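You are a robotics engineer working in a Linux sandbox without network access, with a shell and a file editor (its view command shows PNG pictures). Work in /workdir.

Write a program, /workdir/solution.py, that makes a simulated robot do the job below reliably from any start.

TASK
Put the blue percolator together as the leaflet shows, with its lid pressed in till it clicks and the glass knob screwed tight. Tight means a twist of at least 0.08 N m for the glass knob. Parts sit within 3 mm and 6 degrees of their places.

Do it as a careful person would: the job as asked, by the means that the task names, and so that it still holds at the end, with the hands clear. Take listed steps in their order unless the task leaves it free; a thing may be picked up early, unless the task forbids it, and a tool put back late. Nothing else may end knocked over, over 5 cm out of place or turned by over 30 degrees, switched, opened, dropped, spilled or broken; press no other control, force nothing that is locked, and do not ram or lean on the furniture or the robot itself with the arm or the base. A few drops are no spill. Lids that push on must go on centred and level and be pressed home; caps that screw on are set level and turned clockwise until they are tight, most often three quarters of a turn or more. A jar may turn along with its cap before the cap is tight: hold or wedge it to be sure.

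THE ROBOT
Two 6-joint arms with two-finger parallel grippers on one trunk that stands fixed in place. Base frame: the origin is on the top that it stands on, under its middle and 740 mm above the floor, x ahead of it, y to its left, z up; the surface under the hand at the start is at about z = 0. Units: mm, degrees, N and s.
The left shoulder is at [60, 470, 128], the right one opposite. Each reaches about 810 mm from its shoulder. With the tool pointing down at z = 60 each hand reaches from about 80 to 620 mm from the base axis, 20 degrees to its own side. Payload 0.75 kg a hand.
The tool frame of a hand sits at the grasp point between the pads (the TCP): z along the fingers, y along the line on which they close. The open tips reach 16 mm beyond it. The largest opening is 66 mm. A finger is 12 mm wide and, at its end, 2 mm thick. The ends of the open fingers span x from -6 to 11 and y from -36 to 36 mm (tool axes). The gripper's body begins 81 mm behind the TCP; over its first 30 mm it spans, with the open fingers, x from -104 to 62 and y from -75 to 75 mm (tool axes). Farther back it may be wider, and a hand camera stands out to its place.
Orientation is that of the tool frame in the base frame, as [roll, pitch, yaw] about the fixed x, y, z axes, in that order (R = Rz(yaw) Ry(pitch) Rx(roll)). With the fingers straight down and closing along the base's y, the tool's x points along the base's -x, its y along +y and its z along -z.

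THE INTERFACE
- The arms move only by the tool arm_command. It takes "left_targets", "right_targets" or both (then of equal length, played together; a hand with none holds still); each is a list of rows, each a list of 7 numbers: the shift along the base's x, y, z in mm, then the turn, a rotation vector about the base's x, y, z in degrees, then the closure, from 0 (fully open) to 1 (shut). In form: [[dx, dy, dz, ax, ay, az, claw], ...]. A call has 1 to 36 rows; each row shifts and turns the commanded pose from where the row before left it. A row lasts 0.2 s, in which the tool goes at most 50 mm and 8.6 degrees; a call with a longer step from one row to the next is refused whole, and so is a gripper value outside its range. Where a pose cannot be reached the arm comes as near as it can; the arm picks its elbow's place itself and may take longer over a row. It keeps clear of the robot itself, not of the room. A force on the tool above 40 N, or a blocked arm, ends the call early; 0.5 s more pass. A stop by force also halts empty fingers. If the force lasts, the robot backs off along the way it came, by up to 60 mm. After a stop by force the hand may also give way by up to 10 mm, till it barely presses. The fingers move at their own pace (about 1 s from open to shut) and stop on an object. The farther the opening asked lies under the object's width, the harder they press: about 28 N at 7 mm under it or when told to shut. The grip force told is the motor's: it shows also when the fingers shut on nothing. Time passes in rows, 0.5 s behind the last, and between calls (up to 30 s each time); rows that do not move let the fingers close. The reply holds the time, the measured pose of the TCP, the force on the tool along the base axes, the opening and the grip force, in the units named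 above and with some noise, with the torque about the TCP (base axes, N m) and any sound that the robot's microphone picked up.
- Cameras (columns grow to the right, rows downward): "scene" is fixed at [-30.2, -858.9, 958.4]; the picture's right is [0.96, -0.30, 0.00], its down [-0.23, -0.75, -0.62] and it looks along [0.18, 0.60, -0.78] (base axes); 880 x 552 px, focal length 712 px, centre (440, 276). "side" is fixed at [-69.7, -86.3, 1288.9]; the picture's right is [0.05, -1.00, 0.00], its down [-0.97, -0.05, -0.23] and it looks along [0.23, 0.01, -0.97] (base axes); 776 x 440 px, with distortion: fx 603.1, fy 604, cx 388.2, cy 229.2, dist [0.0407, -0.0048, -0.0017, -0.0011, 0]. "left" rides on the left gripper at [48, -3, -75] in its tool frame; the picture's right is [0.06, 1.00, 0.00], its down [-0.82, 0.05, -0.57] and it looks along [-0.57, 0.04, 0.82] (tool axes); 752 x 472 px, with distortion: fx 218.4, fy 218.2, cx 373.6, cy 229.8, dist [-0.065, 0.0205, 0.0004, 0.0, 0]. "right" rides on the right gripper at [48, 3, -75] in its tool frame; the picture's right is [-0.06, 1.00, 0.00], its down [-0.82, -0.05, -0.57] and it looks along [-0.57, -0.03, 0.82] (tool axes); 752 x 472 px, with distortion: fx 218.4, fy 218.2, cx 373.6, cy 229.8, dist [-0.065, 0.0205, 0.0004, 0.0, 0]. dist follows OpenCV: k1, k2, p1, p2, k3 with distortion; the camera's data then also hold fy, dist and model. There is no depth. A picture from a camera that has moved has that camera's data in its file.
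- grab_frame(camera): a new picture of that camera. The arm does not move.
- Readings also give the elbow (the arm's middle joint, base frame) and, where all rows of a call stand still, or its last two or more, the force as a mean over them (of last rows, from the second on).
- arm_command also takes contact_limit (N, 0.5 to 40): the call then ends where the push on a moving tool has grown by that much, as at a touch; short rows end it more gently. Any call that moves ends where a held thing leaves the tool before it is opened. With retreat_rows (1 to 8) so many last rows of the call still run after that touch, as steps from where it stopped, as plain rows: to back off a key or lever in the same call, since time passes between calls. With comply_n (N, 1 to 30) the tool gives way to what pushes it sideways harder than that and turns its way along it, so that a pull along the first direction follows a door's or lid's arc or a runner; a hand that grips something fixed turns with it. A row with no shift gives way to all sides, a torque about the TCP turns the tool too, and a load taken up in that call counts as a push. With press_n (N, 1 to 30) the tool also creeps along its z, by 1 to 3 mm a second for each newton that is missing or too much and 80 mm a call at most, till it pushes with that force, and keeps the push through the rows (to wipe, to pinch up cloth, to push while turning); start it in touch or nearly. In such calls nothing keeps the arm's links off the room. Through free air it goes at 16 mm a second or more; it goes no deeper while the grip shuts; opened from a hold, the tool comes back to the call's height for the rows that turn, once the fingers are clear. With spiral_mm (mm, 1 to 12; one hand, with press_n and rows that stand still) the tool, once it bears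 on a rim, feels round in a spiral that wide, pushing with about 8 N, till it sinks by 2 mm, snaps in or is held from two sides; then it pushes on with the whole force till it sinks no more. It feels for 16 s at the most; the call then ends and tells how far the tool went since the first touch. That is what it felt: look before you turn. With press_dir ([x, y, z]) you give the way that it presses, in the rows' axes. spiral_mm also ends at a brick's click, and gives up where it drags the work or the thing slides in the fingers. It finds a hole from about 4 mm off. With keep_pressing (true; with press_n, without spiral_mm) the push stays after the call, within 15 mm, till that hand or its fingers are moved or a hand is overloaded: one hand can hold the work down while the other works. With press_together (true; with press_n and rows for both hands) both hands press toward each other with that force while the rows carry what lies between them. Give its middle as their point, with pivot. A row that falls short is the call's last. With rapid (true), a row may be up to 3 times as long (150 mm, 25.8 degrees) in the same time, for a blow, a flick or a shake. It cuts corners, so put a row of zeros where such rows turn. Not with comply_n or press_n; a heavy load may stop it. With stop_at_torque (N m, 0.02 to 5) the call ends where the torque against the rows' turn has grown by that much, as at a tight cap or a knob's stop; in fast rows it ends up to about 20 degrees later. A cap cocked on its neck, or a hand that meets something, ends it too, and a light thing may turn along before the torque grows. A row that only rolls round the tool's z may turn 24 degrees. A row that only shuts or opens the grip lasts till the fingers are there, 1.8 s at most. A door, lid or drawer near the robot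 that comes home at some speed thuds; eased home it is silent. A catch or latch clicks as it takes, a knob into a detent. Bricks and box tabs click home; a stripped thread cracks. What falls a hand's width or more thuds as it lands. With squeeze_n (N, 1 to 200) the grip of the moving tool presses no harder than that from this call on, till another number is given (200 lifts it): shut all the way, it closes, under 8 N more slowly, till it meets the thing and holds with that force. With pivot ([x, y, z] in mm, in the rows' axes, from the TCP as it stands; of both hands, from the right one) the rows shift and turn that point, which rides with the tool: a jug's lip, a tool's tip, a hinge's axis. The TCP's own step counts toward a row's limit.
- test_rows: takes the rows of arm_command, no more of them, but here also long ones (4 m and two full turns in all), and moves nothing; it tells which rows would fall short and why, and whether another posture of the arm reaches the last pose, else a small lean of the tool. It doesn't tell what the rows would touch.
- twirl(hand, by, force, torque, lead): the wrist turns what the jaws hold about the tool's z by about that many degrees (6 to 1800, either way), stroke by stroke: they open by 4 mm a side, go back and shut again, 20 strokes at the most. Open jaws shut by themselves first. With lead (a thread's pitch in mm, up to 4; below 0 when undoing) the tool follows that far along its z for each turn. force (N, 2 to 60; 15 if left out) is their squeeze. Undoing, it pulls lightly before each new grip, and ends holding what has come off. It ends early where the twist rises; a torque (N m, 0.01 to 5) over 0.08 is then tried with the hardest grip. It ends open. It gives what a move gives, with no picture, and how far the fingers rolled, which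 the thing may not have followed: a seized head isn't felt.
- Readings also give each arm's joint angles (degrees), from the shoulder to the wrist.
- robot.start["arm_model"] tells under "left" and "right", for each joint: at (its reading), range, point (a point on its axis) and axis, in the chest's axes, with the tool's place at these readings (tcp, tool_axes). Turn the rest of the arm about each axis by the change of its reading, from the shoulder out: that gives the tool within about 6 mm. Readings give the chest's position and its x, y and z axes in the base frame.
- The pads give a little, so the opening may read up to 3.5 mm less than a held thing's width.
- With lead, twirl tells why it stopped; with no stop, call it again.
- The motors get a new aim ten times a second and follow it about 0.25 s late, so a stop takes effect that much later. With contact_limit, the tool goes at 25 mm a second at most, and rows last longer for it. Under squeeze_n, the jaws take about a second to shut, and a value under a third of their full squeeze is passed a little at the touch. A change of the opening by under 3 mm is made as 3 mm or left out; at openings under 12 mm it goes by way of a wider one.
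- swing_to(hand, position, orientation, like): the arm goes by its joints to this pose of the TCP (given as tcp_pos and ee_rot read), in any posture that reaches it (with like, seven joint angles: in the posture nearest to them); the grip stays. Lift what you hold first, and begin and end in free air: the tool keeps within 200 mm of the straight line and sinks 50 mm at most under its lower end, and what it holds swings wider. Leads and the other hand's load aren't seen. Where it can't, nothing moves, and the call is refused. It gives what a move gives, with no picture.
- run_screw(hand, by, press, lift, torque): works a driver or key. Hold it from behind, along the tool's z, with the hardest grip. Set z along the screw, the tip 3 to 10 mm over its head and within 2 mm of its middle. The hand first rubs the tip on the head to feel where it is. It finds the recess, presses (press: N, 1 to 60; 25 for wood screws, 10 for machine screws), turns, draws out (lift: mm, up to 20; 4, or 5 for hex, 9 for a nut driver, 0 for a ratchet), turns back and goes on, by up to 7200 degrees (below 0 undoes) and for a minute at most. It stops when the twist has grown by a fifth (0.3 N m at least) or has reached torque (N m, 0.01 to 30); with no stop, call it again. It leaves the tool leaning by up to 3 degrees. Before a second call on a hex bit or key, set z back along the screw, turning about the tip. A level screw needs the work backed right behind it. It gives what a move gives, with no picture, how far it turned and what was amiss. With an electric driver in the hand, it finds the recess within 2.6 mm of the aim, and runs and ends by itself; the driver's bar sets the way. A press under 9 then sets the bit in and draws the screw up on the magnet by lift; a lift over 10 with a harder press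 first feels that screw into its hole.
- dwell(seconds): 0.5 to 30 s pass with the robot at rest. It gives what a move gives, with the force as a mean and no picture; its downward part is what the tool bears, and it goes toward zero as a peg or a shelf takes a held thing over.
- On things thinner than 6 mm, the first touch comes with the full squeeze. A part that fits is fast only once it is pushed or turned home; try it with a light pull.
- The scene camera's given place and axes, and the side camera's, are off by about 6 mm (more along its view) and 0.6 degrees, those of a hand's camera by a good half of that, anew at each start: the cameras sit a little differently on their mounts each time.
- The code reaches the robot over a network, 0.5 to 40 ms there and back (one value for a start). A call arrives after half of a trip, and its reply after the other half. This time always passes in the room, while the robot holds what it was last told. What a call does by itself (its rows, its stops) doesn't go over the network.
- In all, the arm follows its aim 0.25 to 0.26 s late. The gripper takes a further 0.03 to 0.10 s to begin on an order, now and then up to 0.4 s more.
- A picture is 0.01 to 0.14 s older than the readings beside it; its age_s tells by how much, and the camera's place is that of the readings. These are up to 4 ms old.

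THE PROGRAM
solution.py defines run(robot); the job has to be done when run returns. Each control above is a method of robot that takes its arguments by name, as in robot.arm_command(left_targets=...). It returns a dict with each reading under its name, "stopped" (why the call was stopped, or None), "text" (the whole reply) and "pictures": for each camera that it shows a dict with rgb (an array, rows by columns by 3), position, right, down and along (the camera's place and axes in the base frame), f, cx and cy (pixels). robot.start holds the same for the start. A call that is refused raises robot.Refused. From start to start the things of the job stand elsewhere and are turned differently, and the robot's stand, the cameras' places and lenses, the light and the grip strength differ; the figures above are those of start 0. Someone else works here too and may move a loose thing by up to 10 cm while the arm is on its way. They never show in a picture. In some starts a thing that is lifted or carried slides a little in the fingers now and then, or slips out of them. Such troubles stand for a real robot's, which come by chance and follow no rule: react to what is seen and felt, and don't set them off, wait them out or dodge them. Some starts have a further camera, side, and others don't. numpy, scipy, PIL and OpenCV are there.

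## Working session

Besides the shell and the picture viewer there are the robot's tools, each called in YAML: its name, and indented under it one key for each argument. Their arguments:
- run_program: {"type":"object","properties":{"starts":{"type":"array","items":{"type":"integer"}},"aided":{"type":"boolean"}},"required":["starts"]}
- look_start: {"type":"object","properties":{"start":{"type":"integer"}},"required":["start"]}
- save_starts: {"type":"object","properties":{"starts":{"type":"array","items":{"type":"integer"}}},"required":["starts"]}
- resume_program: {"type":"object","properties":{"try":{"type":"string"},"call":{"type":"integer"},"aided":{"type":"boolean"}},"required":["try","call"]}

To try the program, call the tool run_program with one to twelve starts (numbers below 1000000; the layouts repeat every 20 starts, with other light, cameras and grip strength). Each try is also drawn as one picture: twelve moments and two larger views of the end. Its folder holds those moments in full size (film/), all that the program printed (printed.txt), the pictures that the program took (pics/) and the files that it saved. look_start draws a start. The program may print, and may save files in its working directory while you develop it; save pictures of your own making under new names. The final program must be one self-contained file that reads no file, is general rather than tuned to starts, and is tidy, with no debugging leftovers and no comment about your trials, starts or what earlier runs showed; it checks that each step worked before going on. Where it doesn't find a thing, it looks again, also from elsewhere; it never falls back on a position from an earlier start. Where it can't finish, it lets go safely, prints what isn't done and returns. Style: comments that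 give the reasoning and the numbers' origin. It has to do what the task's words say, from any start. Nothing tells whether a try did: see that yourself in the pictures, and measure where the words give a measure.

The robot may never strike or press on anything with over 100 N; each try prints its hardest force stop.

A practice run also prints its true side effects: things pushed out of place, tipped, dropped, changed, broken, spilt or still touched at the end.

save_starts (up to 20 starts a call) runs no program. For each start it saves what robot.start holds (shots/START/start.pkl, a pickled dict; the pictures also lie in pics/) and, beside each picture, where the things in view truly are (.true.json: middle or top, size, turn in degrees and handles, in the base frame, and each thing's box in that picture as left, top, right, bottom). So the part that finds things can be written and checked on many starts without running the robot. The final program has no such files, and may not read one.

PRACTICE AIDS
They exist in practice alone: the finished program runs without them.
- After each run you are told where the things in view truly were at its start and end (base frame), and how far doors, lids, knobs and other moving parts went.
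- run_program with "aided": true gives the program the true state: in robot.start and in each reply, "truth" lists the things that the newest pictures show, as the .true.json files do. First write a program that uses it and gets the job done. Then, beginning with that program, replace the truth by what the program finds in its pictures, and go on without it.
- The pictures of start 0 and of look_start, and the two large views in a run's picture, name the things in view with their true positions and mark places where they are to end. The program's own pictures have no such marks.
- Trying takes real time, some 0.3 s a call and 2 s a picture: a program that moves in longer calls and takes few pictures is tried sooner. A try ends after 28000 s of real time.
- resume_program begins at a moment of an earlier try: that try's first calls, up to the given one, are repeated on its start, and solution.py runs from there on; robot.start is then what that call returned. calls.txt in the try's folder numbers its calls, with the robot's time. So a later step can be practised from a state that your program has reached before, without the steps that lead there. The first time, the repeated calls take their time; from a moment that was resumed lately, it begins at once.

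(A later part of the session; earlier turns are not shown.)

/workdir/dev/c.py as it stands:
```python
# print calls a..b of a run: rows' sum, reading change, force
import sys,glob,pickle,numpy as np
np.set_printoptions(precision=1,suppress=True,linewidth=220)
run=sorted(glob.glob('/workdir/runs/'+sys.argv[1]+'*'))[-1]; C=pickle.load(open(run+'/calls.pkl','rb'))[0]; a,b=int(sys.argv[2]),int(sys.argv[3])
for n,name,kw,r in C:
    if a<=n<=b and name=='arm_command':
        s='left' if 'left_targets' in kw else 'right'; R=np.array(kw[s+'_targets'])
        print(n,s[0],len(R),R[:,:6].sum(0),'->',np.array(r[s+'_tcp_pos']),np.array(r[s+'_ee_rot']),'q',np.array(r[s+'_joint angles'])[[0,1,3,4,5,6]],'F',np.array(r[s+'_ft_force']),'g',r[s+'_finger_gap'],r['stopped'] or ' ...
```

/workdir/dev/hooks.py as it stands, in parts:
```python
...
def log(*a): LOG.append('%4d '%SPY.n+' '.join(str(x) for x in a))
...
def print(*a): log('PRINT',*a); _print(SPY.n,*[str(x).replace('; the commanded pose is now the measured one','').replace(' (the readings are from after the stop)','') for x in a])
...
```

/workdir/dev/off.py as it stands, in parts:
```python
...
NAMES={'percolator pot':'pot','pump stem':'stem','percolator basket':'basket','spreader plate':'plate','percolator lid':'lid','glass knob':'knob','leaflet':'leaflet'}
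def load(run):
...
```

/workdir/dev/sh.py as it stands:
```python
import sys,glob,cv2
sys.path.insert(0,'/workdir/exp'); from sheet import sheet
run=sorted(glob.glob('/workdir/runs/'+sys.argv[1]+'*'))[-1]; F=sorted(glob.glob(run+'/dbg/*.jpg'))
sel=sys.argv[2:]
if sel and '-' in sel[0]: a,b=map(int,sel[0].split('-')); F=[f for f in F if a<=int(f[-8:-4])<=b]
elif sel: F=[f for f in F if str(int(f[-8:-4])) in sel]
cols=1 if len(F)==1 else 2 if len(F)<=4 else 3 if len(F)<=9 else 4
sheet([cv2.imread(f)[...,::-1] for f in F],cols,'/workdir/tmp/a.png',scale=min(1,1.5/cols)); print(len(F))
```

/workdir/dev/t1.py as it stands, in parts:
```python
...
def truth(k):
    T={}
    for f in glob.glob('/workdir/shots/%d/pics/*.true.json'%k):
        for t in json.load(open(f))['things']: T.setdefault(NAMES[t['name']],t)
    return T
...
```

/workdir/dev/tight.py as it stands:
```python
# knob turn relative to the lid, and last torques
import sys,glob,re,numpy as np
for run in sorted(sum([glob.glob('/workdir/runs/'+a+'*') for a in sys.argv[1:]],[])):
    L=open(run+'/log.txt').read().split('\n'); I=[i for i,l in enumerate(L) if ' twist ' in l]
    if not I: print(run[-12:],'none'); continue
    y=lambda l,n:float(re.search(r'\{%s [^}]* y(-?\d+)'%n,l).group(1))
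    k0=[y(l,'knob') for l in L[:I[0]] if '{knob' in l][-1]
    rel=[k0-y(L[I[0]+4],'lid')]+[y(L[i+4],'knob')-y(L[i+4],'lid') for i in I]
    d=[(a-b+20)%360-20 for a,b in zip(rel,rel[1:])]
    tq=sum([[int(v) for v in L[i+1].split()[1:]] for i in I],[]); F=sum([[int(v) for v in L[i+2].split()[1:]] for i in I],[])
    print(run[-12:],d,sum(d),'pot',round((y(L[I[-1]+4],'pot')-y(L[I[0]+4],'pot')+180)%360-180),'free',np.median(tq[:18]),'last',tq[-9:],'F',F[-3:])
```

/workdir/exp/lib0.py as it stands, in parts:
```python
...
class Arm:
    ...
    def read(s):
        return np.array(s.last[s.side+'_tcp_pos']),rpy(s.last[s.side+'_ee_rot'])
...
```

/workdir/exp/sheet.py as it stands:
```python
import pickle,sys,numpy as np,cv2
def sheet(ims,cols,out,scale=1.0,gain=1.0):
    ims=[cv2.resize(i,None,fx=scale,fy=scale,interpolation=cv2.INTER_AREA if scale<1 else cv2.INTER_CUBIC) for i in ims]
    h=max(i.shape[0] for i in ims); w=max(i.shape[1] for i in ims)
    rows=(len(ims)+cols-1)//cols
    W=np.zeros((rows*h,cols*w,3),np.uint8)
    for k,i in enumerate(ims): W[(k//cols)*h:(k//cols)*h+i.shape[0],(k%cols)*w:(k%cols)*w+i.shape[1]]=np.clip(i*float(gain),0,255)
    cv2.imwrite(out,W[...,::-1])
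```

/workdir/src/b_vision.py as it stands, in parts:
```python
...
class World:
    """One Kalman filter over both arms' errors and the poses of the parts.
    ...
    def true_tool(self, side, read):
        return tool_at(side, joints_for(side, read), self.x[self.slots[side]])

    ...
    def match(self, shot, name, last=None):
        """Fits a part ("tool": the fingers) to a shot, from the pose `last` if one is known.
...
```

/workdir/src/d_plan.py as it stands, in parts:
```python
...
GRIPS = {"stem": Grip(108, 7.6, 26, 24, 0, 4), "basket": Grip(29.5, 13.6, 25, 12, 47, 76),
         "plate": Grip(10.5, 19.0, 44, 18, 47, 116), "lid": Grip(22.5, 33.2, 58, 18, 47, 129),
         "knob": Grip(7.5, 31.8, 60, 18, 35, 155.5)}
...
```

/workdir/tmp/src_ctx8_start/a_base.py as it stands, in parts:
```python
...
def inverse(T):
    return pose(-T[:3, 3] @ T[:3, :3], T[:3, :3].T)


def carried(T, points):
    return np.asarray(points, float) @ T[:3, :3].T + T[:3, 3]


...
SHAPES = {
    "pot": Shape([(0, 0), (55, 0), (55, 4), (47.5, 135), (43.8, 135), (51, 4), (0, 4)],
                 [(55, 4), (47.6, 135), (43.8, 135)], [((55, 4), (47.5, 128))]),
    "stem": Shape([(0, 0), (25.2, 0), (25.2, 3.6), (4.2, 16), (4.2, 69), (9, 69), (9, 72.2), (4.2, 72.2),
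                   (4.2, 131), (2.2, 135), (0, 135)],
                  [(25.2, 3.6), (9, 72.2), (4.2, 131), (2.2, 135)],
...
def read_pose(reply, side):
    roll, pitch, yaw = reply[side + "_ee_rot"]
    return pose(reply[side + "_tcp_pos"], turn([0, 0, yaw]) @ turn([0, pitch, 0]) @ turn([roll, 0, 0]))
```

run_program:
  starts: [206,214,216,220,222,82,64,224,225,226,227,228]
  aided: true

```text
start 206: the program ran to its end; ended at 629 s after 636 calls; force stops 0; side effects: none; picture: runs/033_start206/film.png
truly, at the start (base frame, mm): percolator pot middle [281.0, -113.0, 68.0], turned -101.0 degrees; pump stem middle [144.0, 78.0, 68.0], turned 38.0 degrees; percolator basket middle [325.0, 86.0, 23.0], turned -67.0 degrees; spreader plate middle [88.0, 252.0, 9.0], turned -134.0 degrees; percolator lid middle [284.0, -434.0, 14.0], turned 124.0 degrees; glass knob middle [261.0, -276.0, 15.0], turned 177.0 degrees; leaflet middle [505.0, -477.0, 133.0], turned -105.0 degrees
truly, at the end (base frame, mm): percolator pot middle [281.0, -110.0, 68.0], turned -110.0 degrees; pump stem middle [282.0, -108.0, 72.0], turned 2.0 degrees; percolator basket middle [281.0, -108.0, 98.0], turned -144.0 degrees; spreader plate middle [282.0, -108.0, 125.0], turned -154.0 degrees; percolator lid middle [281.0, -108.0, 143.0], turned 161.0 degrees; glass knob middle [281.0, -108.0, 165.0], turned 58.0 degrees; leaflet middle [505.0, -477.0, 133.0], turned -105.0 degrees
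636 The percolator is put together.
calls 636 t 629.0 real 1103

start 214: the program ran to its end; ended at 487 s after 490 calls; force stops 0; side effects: none; picture: runs/033_start214/film.png
truly, at the start (base frame, mm): percolator pot middle [152.0, -171.0, 68.0], turned 29.0 degrees; pump stem middle [373.0, -63.0, 68.0], turned 31.0 degrees; percolator basket middle [324.0, 51.0, 23.0], turned -136.0 degrees; spreader plate middle [374.0, 192.0, 9.0], turned 9.0 degrees; percolator lid middle [262.0, -418.0, 14.0], turned 58.0 degrees; glass knob middle [210.0, -569.0, 15.0], turned 176.0 degrees; leaflet middle [563.0, -414.0, 133.0], turned -84.0 degrees
truly, at the end (base frame, mm): percolator pot middle [153.0, -172.0, 68.0], turned 24.0 degrees; pump stem middle [151.0, -172.0, 72.0], turned 148.0 degrees; percolator basket middle [152.0, -173.0, 98.0], turned -132.0 degrees; spreader plate middle [152.0, -173.0, 125.0], turned -23.0 degrees; percolator lid middle [151.0, -173.0, 143.0], turned 110.0 degrees; glass knob middle [151.0, -173.0, 165.0], turned 64.0 degrees; leaflet middle [563.0, -414.0, 133.0], turned -84.0 degrees
490 The percolator is put together.
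calls 490 t 487.3 real 870

start 216: the program ran to its end; ended at 655 s after 644 calls; force stops 0; side effects: none; picture: runs/033_start216/film.png
truly, at the start (base frame, mm): percolator pot middle [293.0, -146.0, 68.0], turned -171.0 degrees; pump stem middle [265.0, 138.0, 68.0], turned -26.0 degrees; percolator basket middle [198.0, 20.0, 23.0], turned 175.0 degrees; spreader plate middle [340.0, 236.0, 9.0], turned 79.0 degrees; percolator lid middle [308.0, -310.0, 14.0], turned -93.0 degrees; glass knob middle [216.0, -429.0, 15.0], turned -46.0 degrees; leaflet middle [574.0, -455.0, 133.0], turned -102.0 degrees
truly, at the end (base frame, mm): percolator pot middle [295.0, -146.0, 68.0], turned -175.0 degrees; pump stem middle [298.0, -145.0, 72.0], turned -85.0 degrees; percolator basket middle [298.0, -145.0, 98.0], turned 152.0 degrees; spreader plate middle [298.0, -145.0, 125.0], turned 28.0 degrees; percolator lid middle [297.0, -146.0, 143.0], turned 25.0 degrees; glass knob middle [297.0, -146.0, 165.0], turned 136.0 degrees; leaflet middle [574.0, -455.0, 133.0], turned -102.0 degrees
382 Setback: the right arm stopped: stopped in row 12 (right hand): the held thing left the tool.
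644 The percolator is put together.
calls 644 t 654.6 real 1110

start 220: the program ran to its end; ended at 625 s after 607 calls; force stops 0; side effects: none; picture: runs/033_start220/film.png
truly, at the start (base frame, mm): percolator pot middle [270.0, -100.0, 68.0], turned 17.0 degrees; pump stem middle [85.0, -50.0, 68.0], turned 91.0 degrees; percolator basket middle [4.0, 141.0, 23.0], turned -179.0 degrees; spreader plate middle [118.0, 247.0, 9.0], turned -97.0 degrees; percolator lid middle [179.0, -320.0, 14.0], turned 18.0 degrees; glass knob middle [232.0, -505.0, 15.0], turned 30.0 degrees; leaflet middle [453.0, -439.0, 133.0], turned -71.0 degrees
truly, at the end (base frame, mm): percolator pot middle [269.0, -101.0, 68.0], turned 14.0 degrees; percolator basket middle [268.0, -101.0, 98.0], turned 177.0 degrees; spreader plate middle [268.0, -101.0, 125.0], turned -130.0 degrees; percolator lid middle [268.0, -102.0, 143.0], turned 20.0 degrees; glass knob middle [268.0, -102.0, 165.0], turned -112.0 degrees; leaflet middle [453.0, -439.0, 133.0], turned -71.0 degrees
112 Setback: the basket isn't where it was.
135 Setback: the left arm stopped: stopped in row 1 (left hand): the held thing left the tool.
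607 The percolator is put together.
calls 607 t 624.6 real 1079

start 222: the program ran to its end; ended at 508 s after 506 calls; force stops 0; side effects: none; picture: runs/033_start222/film.png
truly, at the start (base frame, mm): percolator pot middle [243.0, 73.0, 68.0], turned -130.0 degrees; pump stem middle [323.0, 421.0, 68.0], turned -153.0 degrees; percolator basket middle [135.0, 313.0, 23.0], turned -32.0 degrees; spreader plate middle [335.0, 255.0, 9.0], turned -148.0 degrees; percolator lid middle [218.0, -280.0, 14.0], turned -125.0 degrees; glass knob middle [321.0, -417.0, 15.0], turned 124.0 degrees
truly, at the end (base frame, mm): percolator pot middle [243.0, 73.0, 68.0], turned -135.0 degrees; pump stem middle [245.0, 74.0, 72.0], turned 147.0 degrees; percolator basket middle [246.0, 74.0, 98.0], turned -37.0 degrees; spreader plate middle [246.0, 74.0, 125.0], turned -179.0 degrees; percolator lid middle [244.0, 74.0, 143.0], turned 129.0 degrees; glass knob middle [244.0, 74.0, 165.0], turned -158.0 degrees; leaflet middle [490.0, -453.0, 133.0], turned -93.0 degrees
506 The percolator is put together.
calls 506 t 508.4 real 914

start 82: the program ran to its end; ended at 575 s after 591 calls; force stops 0; side effects: none; picture: runs/033_start82/film.png
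truly, at the start (base frame, mm): percolator pot middle [243.0, 73.0, 68.0], turned -130.0 degrees; pump stem middle [323.0, 421.0, 68.0], turned -153.0 degrees; percolator basket middle [135.0, 313.0, 23.0], turned -32.0 degrees; spreader plate middle [335.0, 255.0, 9.0], turned -148.0 degrees; percolator lid middle [218.0, -280.0, 14.0], turned -125.0 degrees; glass knob middle [321.0, -417.0, 15.0], turned 124.0 degrees; leaflet middle [490.0, -453.0, 133.0], turned -93.0 degrees
truly, at the end (base frame, mm): percolator pot middle [236.0, 74.0, 68.0], turned -136.0 degrees; pump stem middle [238.0, 74.0, 72.0], turned 154.0 degrees; percolator basket middle [238.0, 74.0, 98.0], turned -38.0 degrees; spreader plate middle [239.0, 74.0, 125.0], turned 180.0 degrees; percolator lid middle [238.0, 75.0, 143.0], turned 11.0 degrees; glass knob middle [238.0, 75.0, 165.0], turned 111.0 degrees; leaflet middle [490.0, -453.0, 133.0], turned -93.0 degrees
97 Setback: the stem stuck 9 mm above its seat.
591 The percolator is put together.
calls 591 t 574.5 real 1045

start 64: the program ran to its end; ended at 609 s after 591 calls; force stops 0; side effects: none; picture: runs/033_start64/film.png
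truly, at the start (base frame, mm): percolator pot middle [205.0, -159.0, 68.0], turned 16.0 degrees; pump stem middle [375.0, -123.0, 68.0], turned 6.0 degrees; percolator basket middle [285.0, 358.0, 23.0], turned -92.0 degrees; spreader plate middle [491.0, 231.0, 9.0], turned -21.0 degrees; percolator lid middle [332.0, -397.0, 14.0], turned 104.0 degrees; glass knob middle [200.0, -427.0, 15.0], turned 48.0 degrees; leaflet middle [596.0, -386.0, 133.0], turned -101.0 degrees
truly, at the end (base frame, mm): percolator pot middle [203.0, -159.0, 68.0], turned 11.0 degrees; pump stem middle [202.0, -160.0, 72.0], turned 17.0 degrees; percolator basket middle [202.0, -159.0, 98.0], turned -156.0 degrees; spreader plate middle [203.0, -160.0, 125.0], turned -62.0 degrees; percolator lid middle [202.0, -160.0, 143.0], turned 147.0 degrees; glass knob middle [202.0, -160.0, 165.0], turned -119.0 degrees; leaflet middle [596.0, -386.0, 133.0], turned -101.0 degrees
591 The percolator is put together.
calls 591 t 608.6 real 1049

start 224: the program ran to its end; ended at 585 s after 583 calls; force stops 0; side effects: none; picture: runs/033_start224/film.png
truly, at the start (base frame, mm): percolator pot middle [205.0, -159.0, 68.0], turned 16.0 degrees; pump stem middle [375.0, -122.0, 68.0], turned 6.0 degrees; percolator basket middle [285.0, 358.0, 23.0], turned -92.0 degrees; spreader plate middle [491.0, 231.0, 9.0], turned -21.0 degrees; percolator lid middle [332.0, -397.0, 14.0], turned 104.0 degrees; glass knob middle [200.0, -427.0, 15.0], turned 48.0 degrees; leaflet middle [596.0, -386.0, 133.0], turned -101.0 degrees
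truly, at the end (base frame, mm): percolator pot middle [207.0, -161.0, 68.0], turned 11.0 degrees; pump stem middle [205.0, -161.0, 72.0], turned 15.0 degrees; percolator basket middle [205.0, -161.0, 98.0], turned -156.0 degrees; spreader plate middle [205.0, -161.0, 125.0], turned -57.0 degrees; percolator lid middle [205.0, -161.0, 143.0], turned 147.0 degrees; glass knob middle [205.0, -161.0, 165.0], turned -120.0 degrees; leaflet middle [596.0, -386.0, 133.0], turned -101.0 degrees
583 The percolator is put together.
calls 583 t 585.2 real 1009

start 225: the program ran to its end; ended at 603 s after 594 calls; force stops 0; side effects: none; picture: runs/033_start225/film.png
truly, at the start (base frame, mm): percolator pot middle [217.0, -224.0, 68.0], turned -23.0 degrees; pump stem middle [210.0, -53.0, 68.0], turned 167.0 degrees; percolator basket middle [117.0, 188.0, 23.0], turned -128.0 degrees; spreader plate middle [470.0, 175.0, 9.0], turned -34.0 degrees; percolator lid middle [357.0, -665.0, 14.0], turned -24.0 degrees; glass knob middle [324.0, -439.0, 15.0], turned -7.0 degrees; leaflet middle [613.0, -342.0, 133.0], turned -101.0 degrees
truly, at the end (base frame, mm): percolator pot middle [217.0, -226.0, 68.0], turned -25.0 degrees; pump stem middle [215.0, -226.0, 72.0], turned 157.0 degrees; percolator basket middle [215.0, -226.0, 98.0], turned -128.0 degrees; spreader plate middle [215.0, -226.0, 125.0], turned -56.0 degrees; percolator lid middle [216.0, -225.0, 143.0], turned 67.0 degrees; glass knob middle [216.0, -225.0, 165.0], turned 176.0 degrees; leaflet middle [613.0, -342.0, 133.0], turned -101.0 degrees
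437 Setback: the fingers closed to 0 mm, which isn't the knob.
594 The percolator is put together.
calls 594 t 603.1 real 1002

start 226: the program ran to its end; ended at 565 s after 551 calls; force stops 0; side effects: none; picture: runs/033_start226/film.png
truly, at the start (base frame, mm): percolator pot middle [281.0, -113.0, 68.0], turned -101.0 degrees; pump stem middle [143.0, 78.0, 68.0], turned 38.0 degrees; percolator basket middle [325.0, 86.0, 23.0], turned -67.0 degrees; spreader plate middle [87.0, 252.0, 9.0], turned -134.0 degrees; percolator lid middle [284.0, -434.0, 14.0], turned 124.0 degrees; glass knob middle [261.0, -275.0, 15.0], turned 177.0 degrees; leaflet middle [505.0, -476.0, 133.0], turned -105.0 degrees
truly, at the end (base frame, mm): percolator pot middle [282.0, -111.0, 68.0], turned -106.0 degrees; pump stem middle [283.0, -109.0, 72.0], turned 10.0 degrees; percolator basket middle [283.0, -109.0, 98.0], turned -134.0 degrees; spreader plate middle [283.0, -109.0, 125.0], turned -160.0 degrees; percolator lid middle [282.0, -110.0, 143.0], turned 160.0 degrees; glass knob middle [282.0, -110.0, 165.0], turned 109.0 degrees; leaflet middle [505.0, -476.0, 133.0], turned -105.0 degrees
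551 The percolator is put together.
calls 551 t 565.4 real 929

start 227: the program ran to its end; ended at 632 s after 620 calls; force stops 0; side effects: none; picture: runs/033_start227/film.png
truly, at the start (base frame, mm): percolator pot middle [237.0, -69.0, 68.0], turned 171.0 degrees; pump stem middle [285.0, 125.0, 68.0], turned -57.0 degrees; percolator basket middle [274.0, 253.0, 23.0], turned 164.0 degrees; spreader plate middle [294.0, 385.0, 9.0], turned -90.0 degrees; percolator lid middle [280.0, -218.0, 14.0], turned 105.0 degrees; glass knob middle [414.0, -372.0, 15.0], turned 98.0 degrees; leaflet middle [684.0, -300.0, 133.0], turned -81.0 degrees
truly, at the end (base frame, mm): percolator pot middle [240.0, -68.0, 68.0], turned 168.0 degrees; percolator basket middle [241.0, -67.0, 98.0], turned 9.0 degrees; spreader plate middle [241.0, -68.0, 125.0], turned 81.0 degrees; percolator lid middle [241.0, -68.0, 143.0], turned 134.0 degrees; glass knob middle [241.0, -68.0, 165.0], turned -101.0 degrees
184 Setback: the basket isn't where it was.
368 Setback: the right arm stopped: stopped in row 3 (right hand): the held thing left the tool.
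620 The percolator is put together.
calls 620 t 631.5 real 1091

start 228: the program ran to its end; ended at 699 s after 675 calls; force stops 0; side effects: none; picture: runs/033_start228/film.png
truly, at the start (base frame, mm): percolator pot middle [223.0, -169.0, 68.0], turned -24.0 degrees; pump stem middle [337.0, 134.0, 68.0], turned 83.0 degrees; percolator basket middle [242.0, 144.0, 23.0], turned -80.0 degrees; spreader plate middle [372.0, 302.0, 9.0], turned 55.0 degrees; percolator lid middle [361.0, -354.0, 14.0], turned 100.0 degrees; glass knob middle [234.0, -498.0, 15.0], turned 166.0 degrees; leaflet middle [608.0, -425.0, 133.0], turned -86.0 degrees
truly, at the end (base frame, mm): percolator pot middle [222.0, -168.0, 68.0], turned -31.0 degrees; pump stem middle [221.0, -168.0, 72.0], turned 46.0 degrees; percolator basket middle [221.0, -167.0, 98.0], turned -129.0 degrees; spreader plate middle [221.0, -167.0, 125.0], turned -1.0 degrees; percolator lid middle [221.0, -167.0, 143.0], turned 130.0 degrees; glass knob middle [221.0, -167.0, 165.0], turned 17.0 degrees; leaflet middle [608.0, -425.0, 133.0], turned -86.0 degrees
246 Setback: the right arm stopped: stopped in row 6 (right hand): the held thing left the tool.
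368 Setback: the plate isn't where it was.
675 The percolator is put together.
calls 675 t 698.5 real 1123
```

```bash
cd /workdir; python3 dev/tight.py 033_; echo; awk '$1>=385 && $1<=470' runs/033_start225/log.txt | cut -c1-210; echo; awk '$1>=58 && $1<=135' runs/033_start82/log.txt | cut -c1-230
```

```text
033_start206 [92.0, 236.0, 40.0, 39.0, 4.0] 411.0 pot -4 free 3.0 last [8, 17, 15, 17, 12, 19, 17, 16, 14] F [11, 10, 10]
033_start214 [89.0, 238.0, 32.0] 359.0 pot -4 free 6.0 last [8, 8, 4, 10, 14, 20, 16, 14, 44] F [16, 15, 17]
033_start216 [90.0, 237.0, 33.0] 360.0 pot -4 free 4.0 last [6, 6, 2, 10, 15, 17, 16, 11, 39] F [15, 14, 14]
033_start220 [90.0, 231.0, 40.0] 361.0 pot -3 free 3.0 last [6, 4, 10, 8, 15, 19, 13, 16, 35] F [10, 10, 11]
033_start222 [89.0, 239.0, 32.0] 360.0 pot -4 free 4.5 last [10, 2, 2, 1, 1, 10, 14, 15, 30] F [7, 9, 11]
033_start224 [90.0, 237.0, 34.0] 361.0 pot -4 free 3.0 last [3, 3, 11, 10, 16, 12, 15, 15, 40] F [14, 14, 13]
033_start225 [90.0, 237.0, 36.0] 363.0 pot -1 free 3.5 last [4, 9, 6, 6, 4, 6, 11, 15, 34] F [13, 20, 13]
033_start226 [90.0, 235.0, 34.0] 359.0 pot -4 free 4.0 last [5, 5, 4, 3, 2, 5, 11, 13, 32] F [12, 17, 10]
033_start227 [92.0, 239.0, 40.0, 25.0] 396.0 pot -2 free 3.0 last [5, 3, -1, 1, 3, 8, 9, 14, 24] F [11, 14, 14]
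033_start228 [90.0, 239.0, 32.0] 361.0 pot -5 free 5.0 last [14, 20, 21, 18, 13, 21, 14, 14, 41] F [16, 15, 13]
/033_start64 [90.0, 238.0, 33.0] 361.0 pot -4 free 3.0 last [7, 6, 11, 9, 18, 15, 16, 13, 25] F [14, 14, 14]
/033_start82 [90.0, 228.0, 40.0, 2.0] 360.0 pot -7 free 3.5 last [15, 15, 17, 11, 16, 14, 15, 14, 25] F [8, 8, 10]

 388   look lid 0.70/127/s0 plate 0.99/27/s0 basket 0.53/54/s13 pot 0.96/97/s0 | hand [ 3.3  0.3 38.9] lean [ 1.7 -0.4] gap 32.5 {lid [258.0, -219.0] t2 y67 z154.0}
 392   approach 3 calls [-0.6 -1.1 -0.3] drag 3.1
 394   look lid 0.75/127/s0 ~plate 0.59/14/s5 ~knob 0.65/18/s4 | hand [ 3.3  0.3 38.9] lean [ 1.7 -0.5] gap 32.5 {lid [216.0, -222.0] t0 y67 z144.0}
 396   approach 2 calls [ 0.2 -0.2 -0.2] drag 3.0
 402   lower False 6 calls [-0.  -0.6 -8.5] F 9.3 drag 2.5
 402 press_home right [ 3.3  0.3 38.9]
 407    !! None heard: snap
 407   lower True 5 calls [ -0.3  -0.7 -19.6] F 16.5 drag 2.5
 407 leave right lid
 413   look lid 0.72/155/s2 knob 0.71/29/s1 
 413   seat [ -1.1  -1.5 128.8] lean 0.3 {lid [213.0, -226.0] t0 y71 z129.0} {pot [215.0, -227.0] t0 y-23 z0.0}
 413 add knob
 413 pick knob ('right', array([  7., 272.,  24.,   0.,   0.,   0.,   0.]), 'Grip', None)
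 418   look knob 0.74/53/s1 ~pot 0.47/24/s1 
 421   look knob 0.73/52/s0 
 426   approach 5 calls [-0.5 -0.5 -0.8] drag 4.5
 431   lower True 5 calls [-0.2 -0.1 -0.3] F 4.4 drag 3.9
 434   lower True 3 calls [-0.1 -0.1  0.8] F 4.3 drag 4.2
 436   look ~knob 0.15/59/s9 
 437 PRINT Setback: the fingers closed to 0 mm, which isn't the knob.
 437 recover
 440 hunt knob [ 325.6 -438.5   15. ]
 443   look pot 0.65/30/s1 
 446   look lid 0.83/166/s0 pot 0.55/216/s1 
 449   look  
 449 inspect knob [ 273.1 -398.8   -0. ]
 454   look lid 0.69/166/s2 
 458   look pot 0.63/35/s6 
 462   look ~pot 0.53/21/s2 
 462   located 0.65 [ 267.2 -397.8   15.4] lean 1 az 120 {knob [267.0, -399.0] t0 y-9 z0.0}
 462 found pot [0.4 1.3] lid [1.2 0.1] knob [0.3 1.1] handle [339.0] leaflet [ 617.9 -356. ] {pot [215.0, -227.0] t0 y-23 z0.0}
 462 pick knob ('right', array([ 19., 224.,  24.,   0.,   0.,   0.,  -0.]), 'Grip', None)
 467   look knob 0.56/53/s1 pot 0.61/48/s4 
 470   look knob 0.74/52/s14 pot 0.72/32/s4 

  58   look stem 0.53/151/s2 plate 0.70/139/s1 
  63   look stem 0.59/113/s0 plate 0.71/139/s0 ~pot 0.66/31/s5 | hand [  3.9   0.3 124.4] lean [-1.  -0.3] gap 7.4 {stem [323.0, 420.0] t0 y-152 z37.0}
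  63 fit left stem -65.59636974038814
  68   look ~stem 0.64/118/s32 stem 0.67/118/s3 pot 0.90/183/s3 plate 0.66/63/s0 | hand [  4.9   0.1 131.1] lean [0.2 0. ] gap 7.6 {stem [242.0, 75.0] t1 y160 z146.0}
  71   approach 2 calls [-0.6  0.1  1. ] drag 6.3
  73   look stem 0.66/119/s0 pot 0.89/163/s5 plate 0.61/73/s0 | hand [  4.9   0.1 131.5] lean [ 0.1 -0. ] gap 7.6 {stem [243.0, 71.0] t1 y160 z137.0}
  76   approach 3 calls [ 0.7 -0.7  1. ] drag 5.9
  85   lower True 9 calls [ 0.6 -0.1 -0.6] F 2.3 drag 4.7
  87   look stem 0.58/118/s2 pot 0.89/116/s1 | hand [  4.7   0.  132.3] lean [0.  0.1] gap 7.6 {stem [244.0, 72.0] t1 y159 z23.0}
  92   approach 5 calls [-0.   0.2 -0.4] drag 4.0
  95   lower False 3 calls [ -0.7   1.1 -16.2] F 10.9 drag 4.5
  97 PRINT Setback: the stem stuck 9 mm above its seat.
  97 recover
  97 fit left stem -65.5146845567257
 102   look stem 0.51/121/s26 pot 0.84/178/s1 plate 0.55/87/s0 | hand [  5.7   0.  134.5] lean [1.2 0. ] gap 7.6 {stem [243.0, 73.0] t1 y160 z145.0}
 107   approach 4 calls [-0.  -0.9  1.3] drag 6.9
 109   look stem 0.58/122/s10 pot 0.91/163/s1 plate 0.60/85/s7 | hand [  6.    0.1 136.1] lean [0.8 0. ] gap 7.6 {stem [245.0, 72.0] t2 y160 z129.0}
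 113   approach 4 calls [-0.2 -0.9 -0.8] drag 6.7
 123   lower True 10 calls [ 0.7 -1.   0.9] F 2.0 drag 5.5
 125   look stem 0.53/118/s3 pot 0.89/113/s1 | hand [  5.9   0.  136.9] lean [ 0.9 -0. ] gap 7.6 {stem [245.0, 72.0] t1 y159 z12.0}
```

```bash
cd /workdir && awk '$1>=126 && $1<=150' runs/033_start82/log.txt | cut -c1-230; python3 dev/c.py 033_start82 59 110 | cut -c1-150 | awk 'NR<9 || (NR>24 && NR<36) || NR>39'; python3 dev/sh.py 033_start82 63 68 73 87 102 125
```

```text
 137   approach 12 calls [-0.3  0.7  1.9] drag 14.9
 148   lower True 11 calls [-0.5  0.3 -0.6] F 15.3 drag 15.2
 148 leave left stem
59 l 3 [0. 0. 0. 0. 0. 0.] -> [325.  417.3 122. ] [-177.5    0.6  171.9] q [  9.4 -13.2 125.1   2.7  67.5   0.2] F [0.8 0.1 3.3] g 7.4 
60 l 3 [-0.2 -0.  35.  -0.1  0.  -0.3] -> [324.4 417.1 148.4] [-177.4   -0.6  171.8] q [  9.4 -14.3 120.9   2.7  74.    0.4] F [ 1.7 -0.7 -5.9] g 7.4 
61 l 1 [ 0.4  0.2  8.6 -0.2 -1.2 -0.2] -> [324.4 417.5 157.9] [-177.4    0.6  171.7] q [  9.3 -15.6 120.2   2.7  74.8   0.3] F [ 3.3 -1.5 -3.1] g 7.4 
62 l 1 [0. 0. 0. 0. 0. 0.] -> [324.1 417.4 159.1] [-177.4    0.8  171.7] q [  9.3 -15.8 120.2   2.7  74.8   0.3] F [ 3.7 -0.2 -2. ] g 7.4 
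64 l 17 [-128.7 -256.9  146.6   -0.1    0.   -55.5] -> [197.5 160.7 312.9] [-177.3    1.6  116. ] q [ 64.5  -2.9  77.2   2.7 104.2   1.1] F [-0.1 -0.7
65 l 1 [  2.   -2.  -27.9   0.1  -0.2   0.2] -> [200.  156.4 280.6] [-177.5    0.9  116.1] q [64.5 -2.9 83.4  2.6 98.6  0.9] F [ 2.1 -5.2  3.9] g 7.6 
66 l 3 [ 39.8 -83.    5.8  -0.7  -0.5  -0.1] -> [239.7  77.1 284.5] [-177.8    2.1  116.3] q [ 64.4  15.2  59.    2.3 103.7   1.2] F [-4.9  8.8 -6.7] 
67 l 1 [0. 0. 0. 0. 0. 0.] -> [240.   76.2 284.6] [-177.8    2.2  116.3] q [ 64.4  15.3  58.7   2.3 103.8   1.2] F [-4.6  9.5 -6.8] g 7.6 
86 l 1 [0. 0. 0. 0. 0. 0.] -> [242.4  69.8 161.7] [-177.5    0.5  115.8] q [64.4 16.2 81.2  2.5 82.2 -0.2] F [ 2.3 -6.6  3.5] g 7.6 
88 l 1 [ 0.5  0.2 -4.   0.   0.   0. ] -> [242.9  69.4 159.3] [-177.5    0.6  115.8] q [64.3 16.2 81.7  2.5 81.6 -0.3] F [ 2.1 -4.1  3.7] g 7.6 
89 l 1 [-0.2  0.5 -4.   0.   0.   0. ] -> [242.2  71.1 153.2] [-177.5    0.4  115.8] q [64.3 16.2 82.8  2.5 80.7 -0.3] F [ 3.6 -7.   1.6] g 7.6 
90 l 1 [ 0.6 -1.2 -2.4  0.   0.   0. ] -> [242.3  70.5 153. ] [-177.5    0.6  115.8] q [64.3 16.2 82.8  2.5 80.4 -0.3] F [ 0.3 -1.4  1.1] g 7.6 
91 l 1 [ 0.2 -0.5 -2.2  0.   0.   0. ] -> [242.9  69.5 153. ] [-177.5    0.9  115.8] q [64.3 16.2 82.8  2.5 80.2 -0.3] F [ 0.  -1.1  2.1] g 7.6 
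92 l 1 [-0.4  0.8 -2.2  0.   0.   0. ] -> [242.9  70.3 150.7] [-177.5    0.8  115.8] q [64.3 16.2 83.3  2.5 79.8 -0.4] F [ 1.3 -2.8  4. ] g 7.6 
93 l 1 [ 0.  0. -2.  0.  0.  0.] -> [242.7  70.1 149.3] [-177.5    0.9  115.8] q [64.3 16.2 83.6  2.5 79.4 -0.4] F [ 0.4 -1.   2.8] g 7.6 
94 l 1 [ 0.  0. -2.  0.  0.  0.] -> [242.8  70.  147.6] [-177.5    1.   115.8] q [64.3 16.2 83.9  2.5 79.  -0.4] F [ 1.2 -4.3  8.3] g 7.6 
95 l 1 [-0.3  0.6 -2.   0.   0.   0. ] -> [243.2  70.4 147.5] [-177.5    1.3  115.9] q [64.3 16.  84.2  2.5 78.6 -0.4] F [ 3.  -5.8 10.9] g 7.6 
96 l 10 [ -0.3   1.9 141.5   0.   -0.1  -1.1] -> [243.5  72.8 285. ] [-177.5    0.9  114.8] q [ 64.1  17.7  55.1   2.6 106.3  -0.4] F [-4.8 10.5 -7.6]
97 l 1 [-0.6 -0.5  4.  -0.4 -0.2  0. ] -> [243.1  72.3 287.8] [-177.8    1.2  114.7] q [ 64.3  17.7  54.5   2.3 106.6  -0.4] F [-4.2  9.3 -7.1] g 7.6 
103 l 2 [ 2.1 -3.3 -3.7  1.1  0.5 -0.1] -> [241.9  73.3 301.5] [-177.8    1.   115.6] q [ 64.4  18.8  50.    2.4 110.2   0.7] F [-1.2  2.4  0.5] g 7.6
104 l 1 [ 0.  -2.4 -4.   1.  -0.  -0. ] -> [243.1  71.2 295. ] [-178.1    0.   115.6] q [ 64.5  19.8  49.7   2.  110.5   0.7] F [-4.2 11.6 -8.5] g 7.6
105 l 1 [ 0.  0. -4.  0.  0.  0.] -> [243.3  70.1 288.3] [-178.1   -0.5  115.6] q [ 64.5  19.9  51.1   2.  109.6   0.7] F [ 4.  -6.5  4.8] g 7.6 
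106 l 1 [ 0.  0. -4.  0.  0.  0.] -> [243.7  69.2 283.5] [-178.1   -0.6  115.6] q [ 64.6  19.9  52.    2.  108.7   0.7] F [ 4.6 -8.6  6.9] g 7.6 
107 l 1 [ 0.  0. -2.  0.  0.  0.] -> [243.6  68.7 279.7] [-178.1   -0.9  115.6] q [ 64.6  19.9  52.8   2.  108.3   0.7] F [  4.8 -10.2   5.9] g 7.6 
108 l 1 [0. 0. 0. 0. 0. 0.] -> [243.6  68.7 279.5] [-178.1   -0.9  115.6] q [ 64.6  19.9  52.8   2.  108.3   0.7] F [  4.5 -10.    5.7] g 7.6 
110 l 1 [ 0.5  0.8 -2.3 -0.8  0.  -0. ] -> [243.5  68.2 274. ] [-178.    -0.6  115.6] q [ 64.6  19.3  54.9   2.1 106.5   0.7] F [  6.1 -15.    6.7] g 
6
```

View /workdir/tmp/a.png

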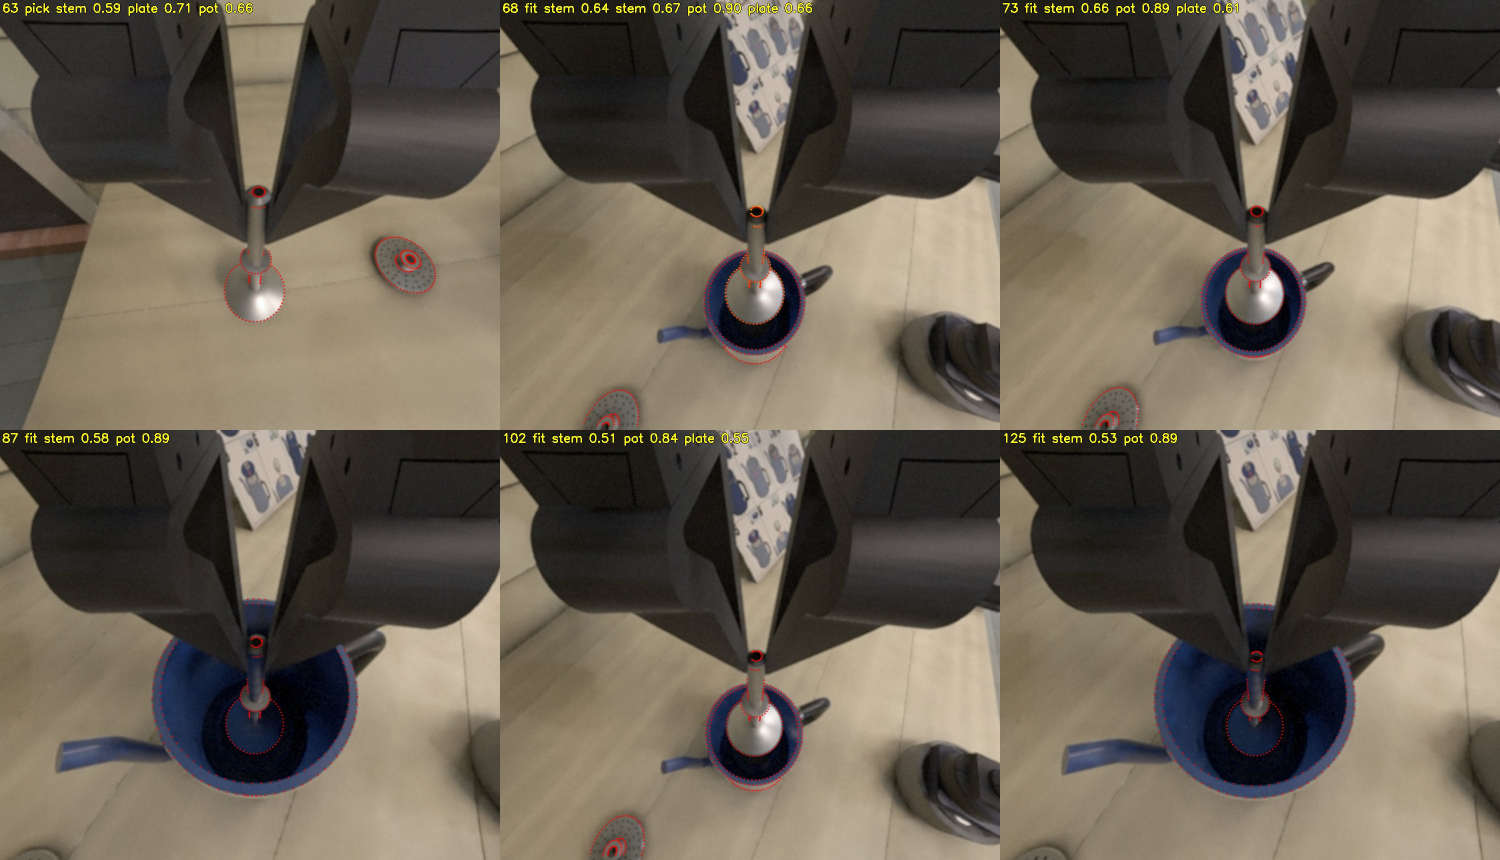

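```bash
cd /workdir && cat dev/slide.py; cat dev/off.py; python3 dev/slide.py 025 2>&1 | tail -5
```

```text
# in-hand pose per grasp, from the logs
import sys,glob,re
for d in sorted(sum([glob.glob('/workdir/runs/%s*'%a) for a in sys.argv[1:]],[])):
    o=[];cur=None
    try: L=open(d+'/log.txt').read().split('\n')
    except: continue
    for l in L:
        m=re.match(r'\s*(\d+) pick (\w+) (\w+)',l)
        if m: cur=[m[3],m[1],[]]; o.append(cur)
        m=re.search(r'hand \[\s*(\S+)\s+(\S+)\s+([^\s\]]+)\s*\] lean \[\s*(\S+)\s+([^\s\]]+)\s*\] gap (\S+)',l)
        if m and cur: cur[2].append((float(m[1]),float(m[3]),float(m[4])))
        if 'left the tool' in l and '!!' in l and cur: cur[2].append(None)
    s=[]
    for n,c,v in o:
        w=[x for x in v if x]
        dz=max(x[1] for x in w)-min(x[1] for x in w) if w else 0
        dl=max(x[2] for x in w)-min(x[2] for x in w) if w else 0
        s.append('%s z%.0f+%.1f l%.0f%s'%(n[:3],w[0][1] if w else 0,dz,dl,' LOST' if None in v else ''))
    print(d.split('/')[-1],' | '.join(s))
# offline helpers
import sys,glob,pickle,time,os
os.environ.setdefault('OMP_NUM_THREADS','1'); os.environ.setdefault('OPENBLAS_NUM_THREADS','1')
sys.path.insert(0,'/workdir/exp')
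exec(compile(''.join(open(f).read() for f in sorted(glob.glob('/workdir/src/*.py'))),'all_src','exec'))
from sheet import sheet
np.set_printoptions(precision=2,suppress=True,linewidth=200)
NAMES={'percolator pot':'pot','pump stem':'stem','percolator basket':'basket','spreader plate':'plate','percolator lid':'lid','glass knob':'knob','leaflet':'leaflet'}
def load(run):
    L=pickle.load(open(f'/workdir/runs/{run}/log.pkl','rb')); M={}
    for sd in ('left','right'):
        A=[inverse(read_pose(l['state'],sd))@camera_pose(l['pictures'][sd]) for l in L if sd in l['pictures']]
        if A: A=np.mean(A,0); M[sd]=pose(A[:3,3],nearest_rotation(A[:3,:3]))
    S=[]
    for l in L:
        c=list(l['pictures'])[0]
        s=Shot(l['pictures'][c],c,M[c],l['state'][c+'_finger_gap']) if c in M else None; S.append(s)
    T={NAMES[t['name']]:t for l in L for t in l.get('truth',[])}
    import json
    for f in glob.glob('/workdir/shots/%d/pics/*.true.json'%(int(run.split('start')[1])%20)):
        for t in json.load(open(f))['things']: T.setdefault(NAMES[t['name']],t)
    return S,T
def draw(shot,ms,crop=None,zoom=3,gam=.7,mask=False):
    im=((shot.rgb/255)**gam*255).astype(np.uint8)
    if mask: im[shot.free==0]=im[shot.free==0]//2+np.array([0,60,0],np.uint8)
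    P=[m.project(m.shift)[0] for m in ms]
    if crop is None and sum(map(len,P)):
        A=np.vstack(P); c=(A.min(0)+A.max(0))/2; h=max(np.ptp(A,axis=0).max()/2+8,24); crop=(c[0]-h,c[1]-h,2*h,2*h); zoom=200/h
    if crop is None: crop=(176,0,400,400); zoom=1
    x0,y0,w,h=crop
    out=cv2.warpAffine(im,np.array([[zoom,0,-x0*zoom],[0,zoom,-y0*zoom]],float),(int(round(w*zoom)),int(round(h*zoom))),flags=cv2.INTER_CUBIC)
    for p in P:
        for q in p: cv2.circle(out,tuple(np.round((q-[x0,y0])*zoom*16).astype(int)),16,(255,0,0),-1,cv2.LINE_AA,4)
    return out
def label(im,t):
    cv2.putText(im,t,(4,16),0,.5,(0,0,0),3); cv2.putText(im,t,(4,16),0,.5,(255,255,0),1); return im
import json
def picture(run,n,cam):
    f=f'/workdir/runs/{run}/pics/%03d_{cam}'%n; p=json.load(open(f+'.json')); p['rgb']=cv2.imread(f+'.png')[...,::-1]; return p
def load2(run,want=lambda n,tag:True):
    out=[]; calls,shots=pickle.load(open(f'/workdir/runs/{run}/calls.pkl','rb'))[:2]
    files=sorted(k for k in (int(os.path.basename(f).split('_')[0]) for f in glob.glob(f'/workdir/runs/{run}/pics/*.png')) if k)
    grabs=[c[0] for c in calls if c[1]=='grab_frame']; file=dict(zip(grabs[::-1],files[::-1]))
    for n,tag,side,mount,gap,before,truth in shots:
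        if not want(n,tag): continue
        k=max(c[0] for c in calls if c[1]=='grab_frame' and c[0]<=n and c[2]['camera']==side)
        s=Shot(picture(run,file[k],side),side,mount,gap); W=World(); W.x,W.P,W.anchor,W.holder,W.leaflet=before[:5]; W.on=before[6] if len(before)>6 else {n:'pot' if not W.holder[n] and W.where(n)[2,3]>2 else None for n in W.anchor}; W.mask_fingers(s)
        s.n,s.tag,s.W,s.truth,s.run=n,tag,W,truth,run; out.append(s)
    return out
025_start71 ste z123+0.9 l1 | bas z46+0.2 l0 | bas z44+0.1 l0 | pla z27+0.0 l1 | pla z25+0.2 l1 | lid z38+0.0 l0 | kno z24+0.1 l0 | kno z24+0.5 l1
025_start72 ste z122+1.6 l1 | bas z0+0.0 l0 | bas z45+0.0 l0 LOST | bas z0+0.0 l0 LOST | bas z47+0.0 l0 | bas z46+0.1 l0 | pla z26+2.0 l0 | pla z26+0.3 l1 | lid z39+0.3 l1 | kno z24+10.5 l5
025_start74 ste z123+0.4 l0 | bas z46+0.1 l0 | pla z27+0.1 l0 | pla z26+0.7 l1 | lid z39+0.1 l0 LOST
025_start78 ste z124+1.5 l1 | bas z45+0.1 l0 | bas z46+0.0 l0 LOST | bas z46+0.0 l0 LOST | bas z46+0.1 l0 | pla z25+0.2 l1 | lid z0+0.0 l0 LOST | lid z39+0.2 l0 | kno z24+0.8 l6 | kno z25+0.5 l0
025_start79 ste z125+0.1 l0 | ste z126+1.3 l0 | bas z45+0.1 l0 | pla z27+0.1 l0 | lid z38+0.0 l0 | kno z24+0.1 l0 | kno z22+0.1 l2
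```

```bash
cd /workdir && cat > dev/slide2.py <<'E'
# true in-hand slides (from readings and truth) against the estimate
exec(open('/workdir/dev/off.py').read()); import re
E={n:[] for n in GRIPS}
for d in sorted(sum([glob.glob('/workdir/runs/%s*'%a) for a in sys.argv[1:]],[])):
    try: L=open(d+'/log.txt').read().split('\n'); calls,shots=pickle.load(open(d+'/calls.pkl','rb'))[:2]
    except Exception: continue
    C={c[0]:c for c in calls}; S={s[0]:s for s in shots}; prev=None
    for l in L:
        if re.match(r'\s*\d+ (pick|screw) ',l): prev=None
        m=re.match(r'\s*(\d+) .*hand \[([^\]]*)\] lean \[([^\]]*)\] gap (\S+) \{(\w+) \[([^\]]*)\] t(\d+) y\S+ z(\S+)\}',l)
        if not m or int(m[1]) not in S: continue
        n,name=int(m[1]),m[5]; _,tag,side,mount,gap,before,truth=S[n]; W=World(); W.x=before[0]
        if not any(NAMES.get(t['name'])==name for t in C[n][3].get('truth') or []): continue
        T=W.true_tool(side,read_pose(C[n-1][3],side)); h=np.array(m[2].split(),float); t=truth[name]
        mid=carried(inverse(T),t['centre']); err=carried(T,h)[2]+SHAPES[name].height/2*np.cos(np.radians(t['tilt']))-t['centre'][2]
        cur=(mid,h,err,np.array(m[3].split(),float),t['tilt'])
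        if prev is not None and (abs(mid[2]-prev[0][2])>4.5 or abs(h[2]-prev[1][2])>3.5) and t['tilt']<30:
            print(d[-12:],n,tag,name,'true',(mid-prev[0]).round(0),'est',(h-prev[1]).round(1),'lean',(cur[3]-prev[3]).round(1),'z err %.1f -> %.1f'%(prev[2],err))
        E[name].append(err); prev=cur
for n in E: print(n,len(E[n]),np.percentile(E[n],[0,1,5,50,95,99,100]).round(1))
E
python3 dev/slide2.py 020 022 025 027 028 029 030 033
```

```text
s/020_start2 214 fit plate true [-1. -1.  6.] est [0.9 0.  1.2] lean [ 0.  -0.3] z err 0.1 -> 4.5
/020_start59 127 fit stem true [ 3. -0.  9.] est [1.1 0.  2.2] lean [1.1 0. ] z err -0.5 -> 6.8
/025_start64 201 fit basket true [-0.  0.  6.] est [0.4 0.  5.5] lean [ 0.1 -0.2] z err -0.0 -> 0.9
/025_start72 505 fit knob true [-5. -6. 10.] est [1.5 0.1 9.6] lean [-5.1 -1. ] z err -0.3 -> 0.0
/027_start82 68 fit stem true [-1.  2.  5.] est [0.6 0.  1.2] lean [0.9 0. ] z err 3.1 -> 6.4
/027_start82 407 put_down knob true [6. 9. 6.] est [0.3 0.1 3.5] lean [13.3 -1. ] z err 0.2 -> 2.2
/027_start93 330 put_down basket true [-2. -2. -7.] est [0.  0.  0.1] lean [0.  0.1] z err 0.3 -> 0.2
/027_start95 289 fit basket true [-1. -0.  7.] est [1.  0.  1.8] lean [0.  0.2] z err -0.2 -> 4.9
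/028_start64 76 fit stem true [0. 0. 5.] est [0.3 0.  0.9] lean [0.5 0. ] z err 0.2 -> 4.1
/028_start72 598 fit knob true [-2. -8. 11.] est [ 2.7 -0.1  9.8] lean [-5.1 -0.2] z err -0.8 -> 0.7
/029_start61 146 put_down stem true [-3. -3. -6.] est [ 0.4 -0.1 -0.2] lean [-0.3  0. ] z err 1.5 -> 1.6
/029_start61 1024 put_down knob true [-2.  0. -5.] est [-0.7  0.   0.1] lean [ 0.4 -0.2] z err 0.9 -> 1.5
/029_start65 238 put_down stem true [-1.  0. -5.] est [ 0.1  0.  -0.1] lean [ 0.  -0.1] z err 1.5 -> -1.7
/029_start82 349 fit basket true [-0.  2.  5.] est [1.  0.  1.7] lean [0.4 0.1] z err 0.6 -> 3.4
/029_start86 646 fit basket true [ 2. -2. 10.] est [0.9 0.1 2.1] lean [ 0.3 -0.3] z err 0.1 -> 7.8
/029_start86 1287 fit knob true [-7.  2.  5.] est [1.1 0.1 1.6] lean [0.1 0.3] z err 1.3 -> 4.9
/029_start93 220 fit stem true [ 6. -2.  8.] est [ 1.3 -0.3  1.9] lean [0.3 0. ] z err -0.6 -> 5.7
030_start204 263 put_down plate true [-1. -1.  6.] est [ 0.6 -0.3  5.3] lean [ 0.7 -0.2] z err 1.1 -> 1.9
033_start216 129 fit stem true [-1.  0.  5.] est [ 0.4 -0.2  1.2] lean [0.2 0.1] z err -0.2 -> 3.2
033_start224 192 fit basket true [-0. -0.  6.] est [1.  0.  1.8] lean [0.2 0.1] z err -0.1 -> 3.9
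/033_start82 68 fit stem true [ 2. -0. 14.] est [ 1.  -0.2  6.7] lean [1.2 0.3] z err -0.9 -> 6.0
/033_start82 102 fit stem true [ 1. -1. 11.] est [1.  0.  2.2] lean [ 1.2 -0.1] z err 4.1 -> 13.1
stem 423 [-3.3 -2.2 -1.4  0.   4.4 13.6 20.4]
basket 372 [-4.  -1.7 -1.   0.1  1.9  3.9  7.8]
plate 363 [-2.2 -1.6 -0.7  0.1  1.3  2.3  4.5]
lid 276 [-1.8 -0.9 -0.6  0.2  1.5  2.   3.1]
knob 349 [-9.8 -6.5 -1.8 -0.1  2.1  7.6 22.8]
```

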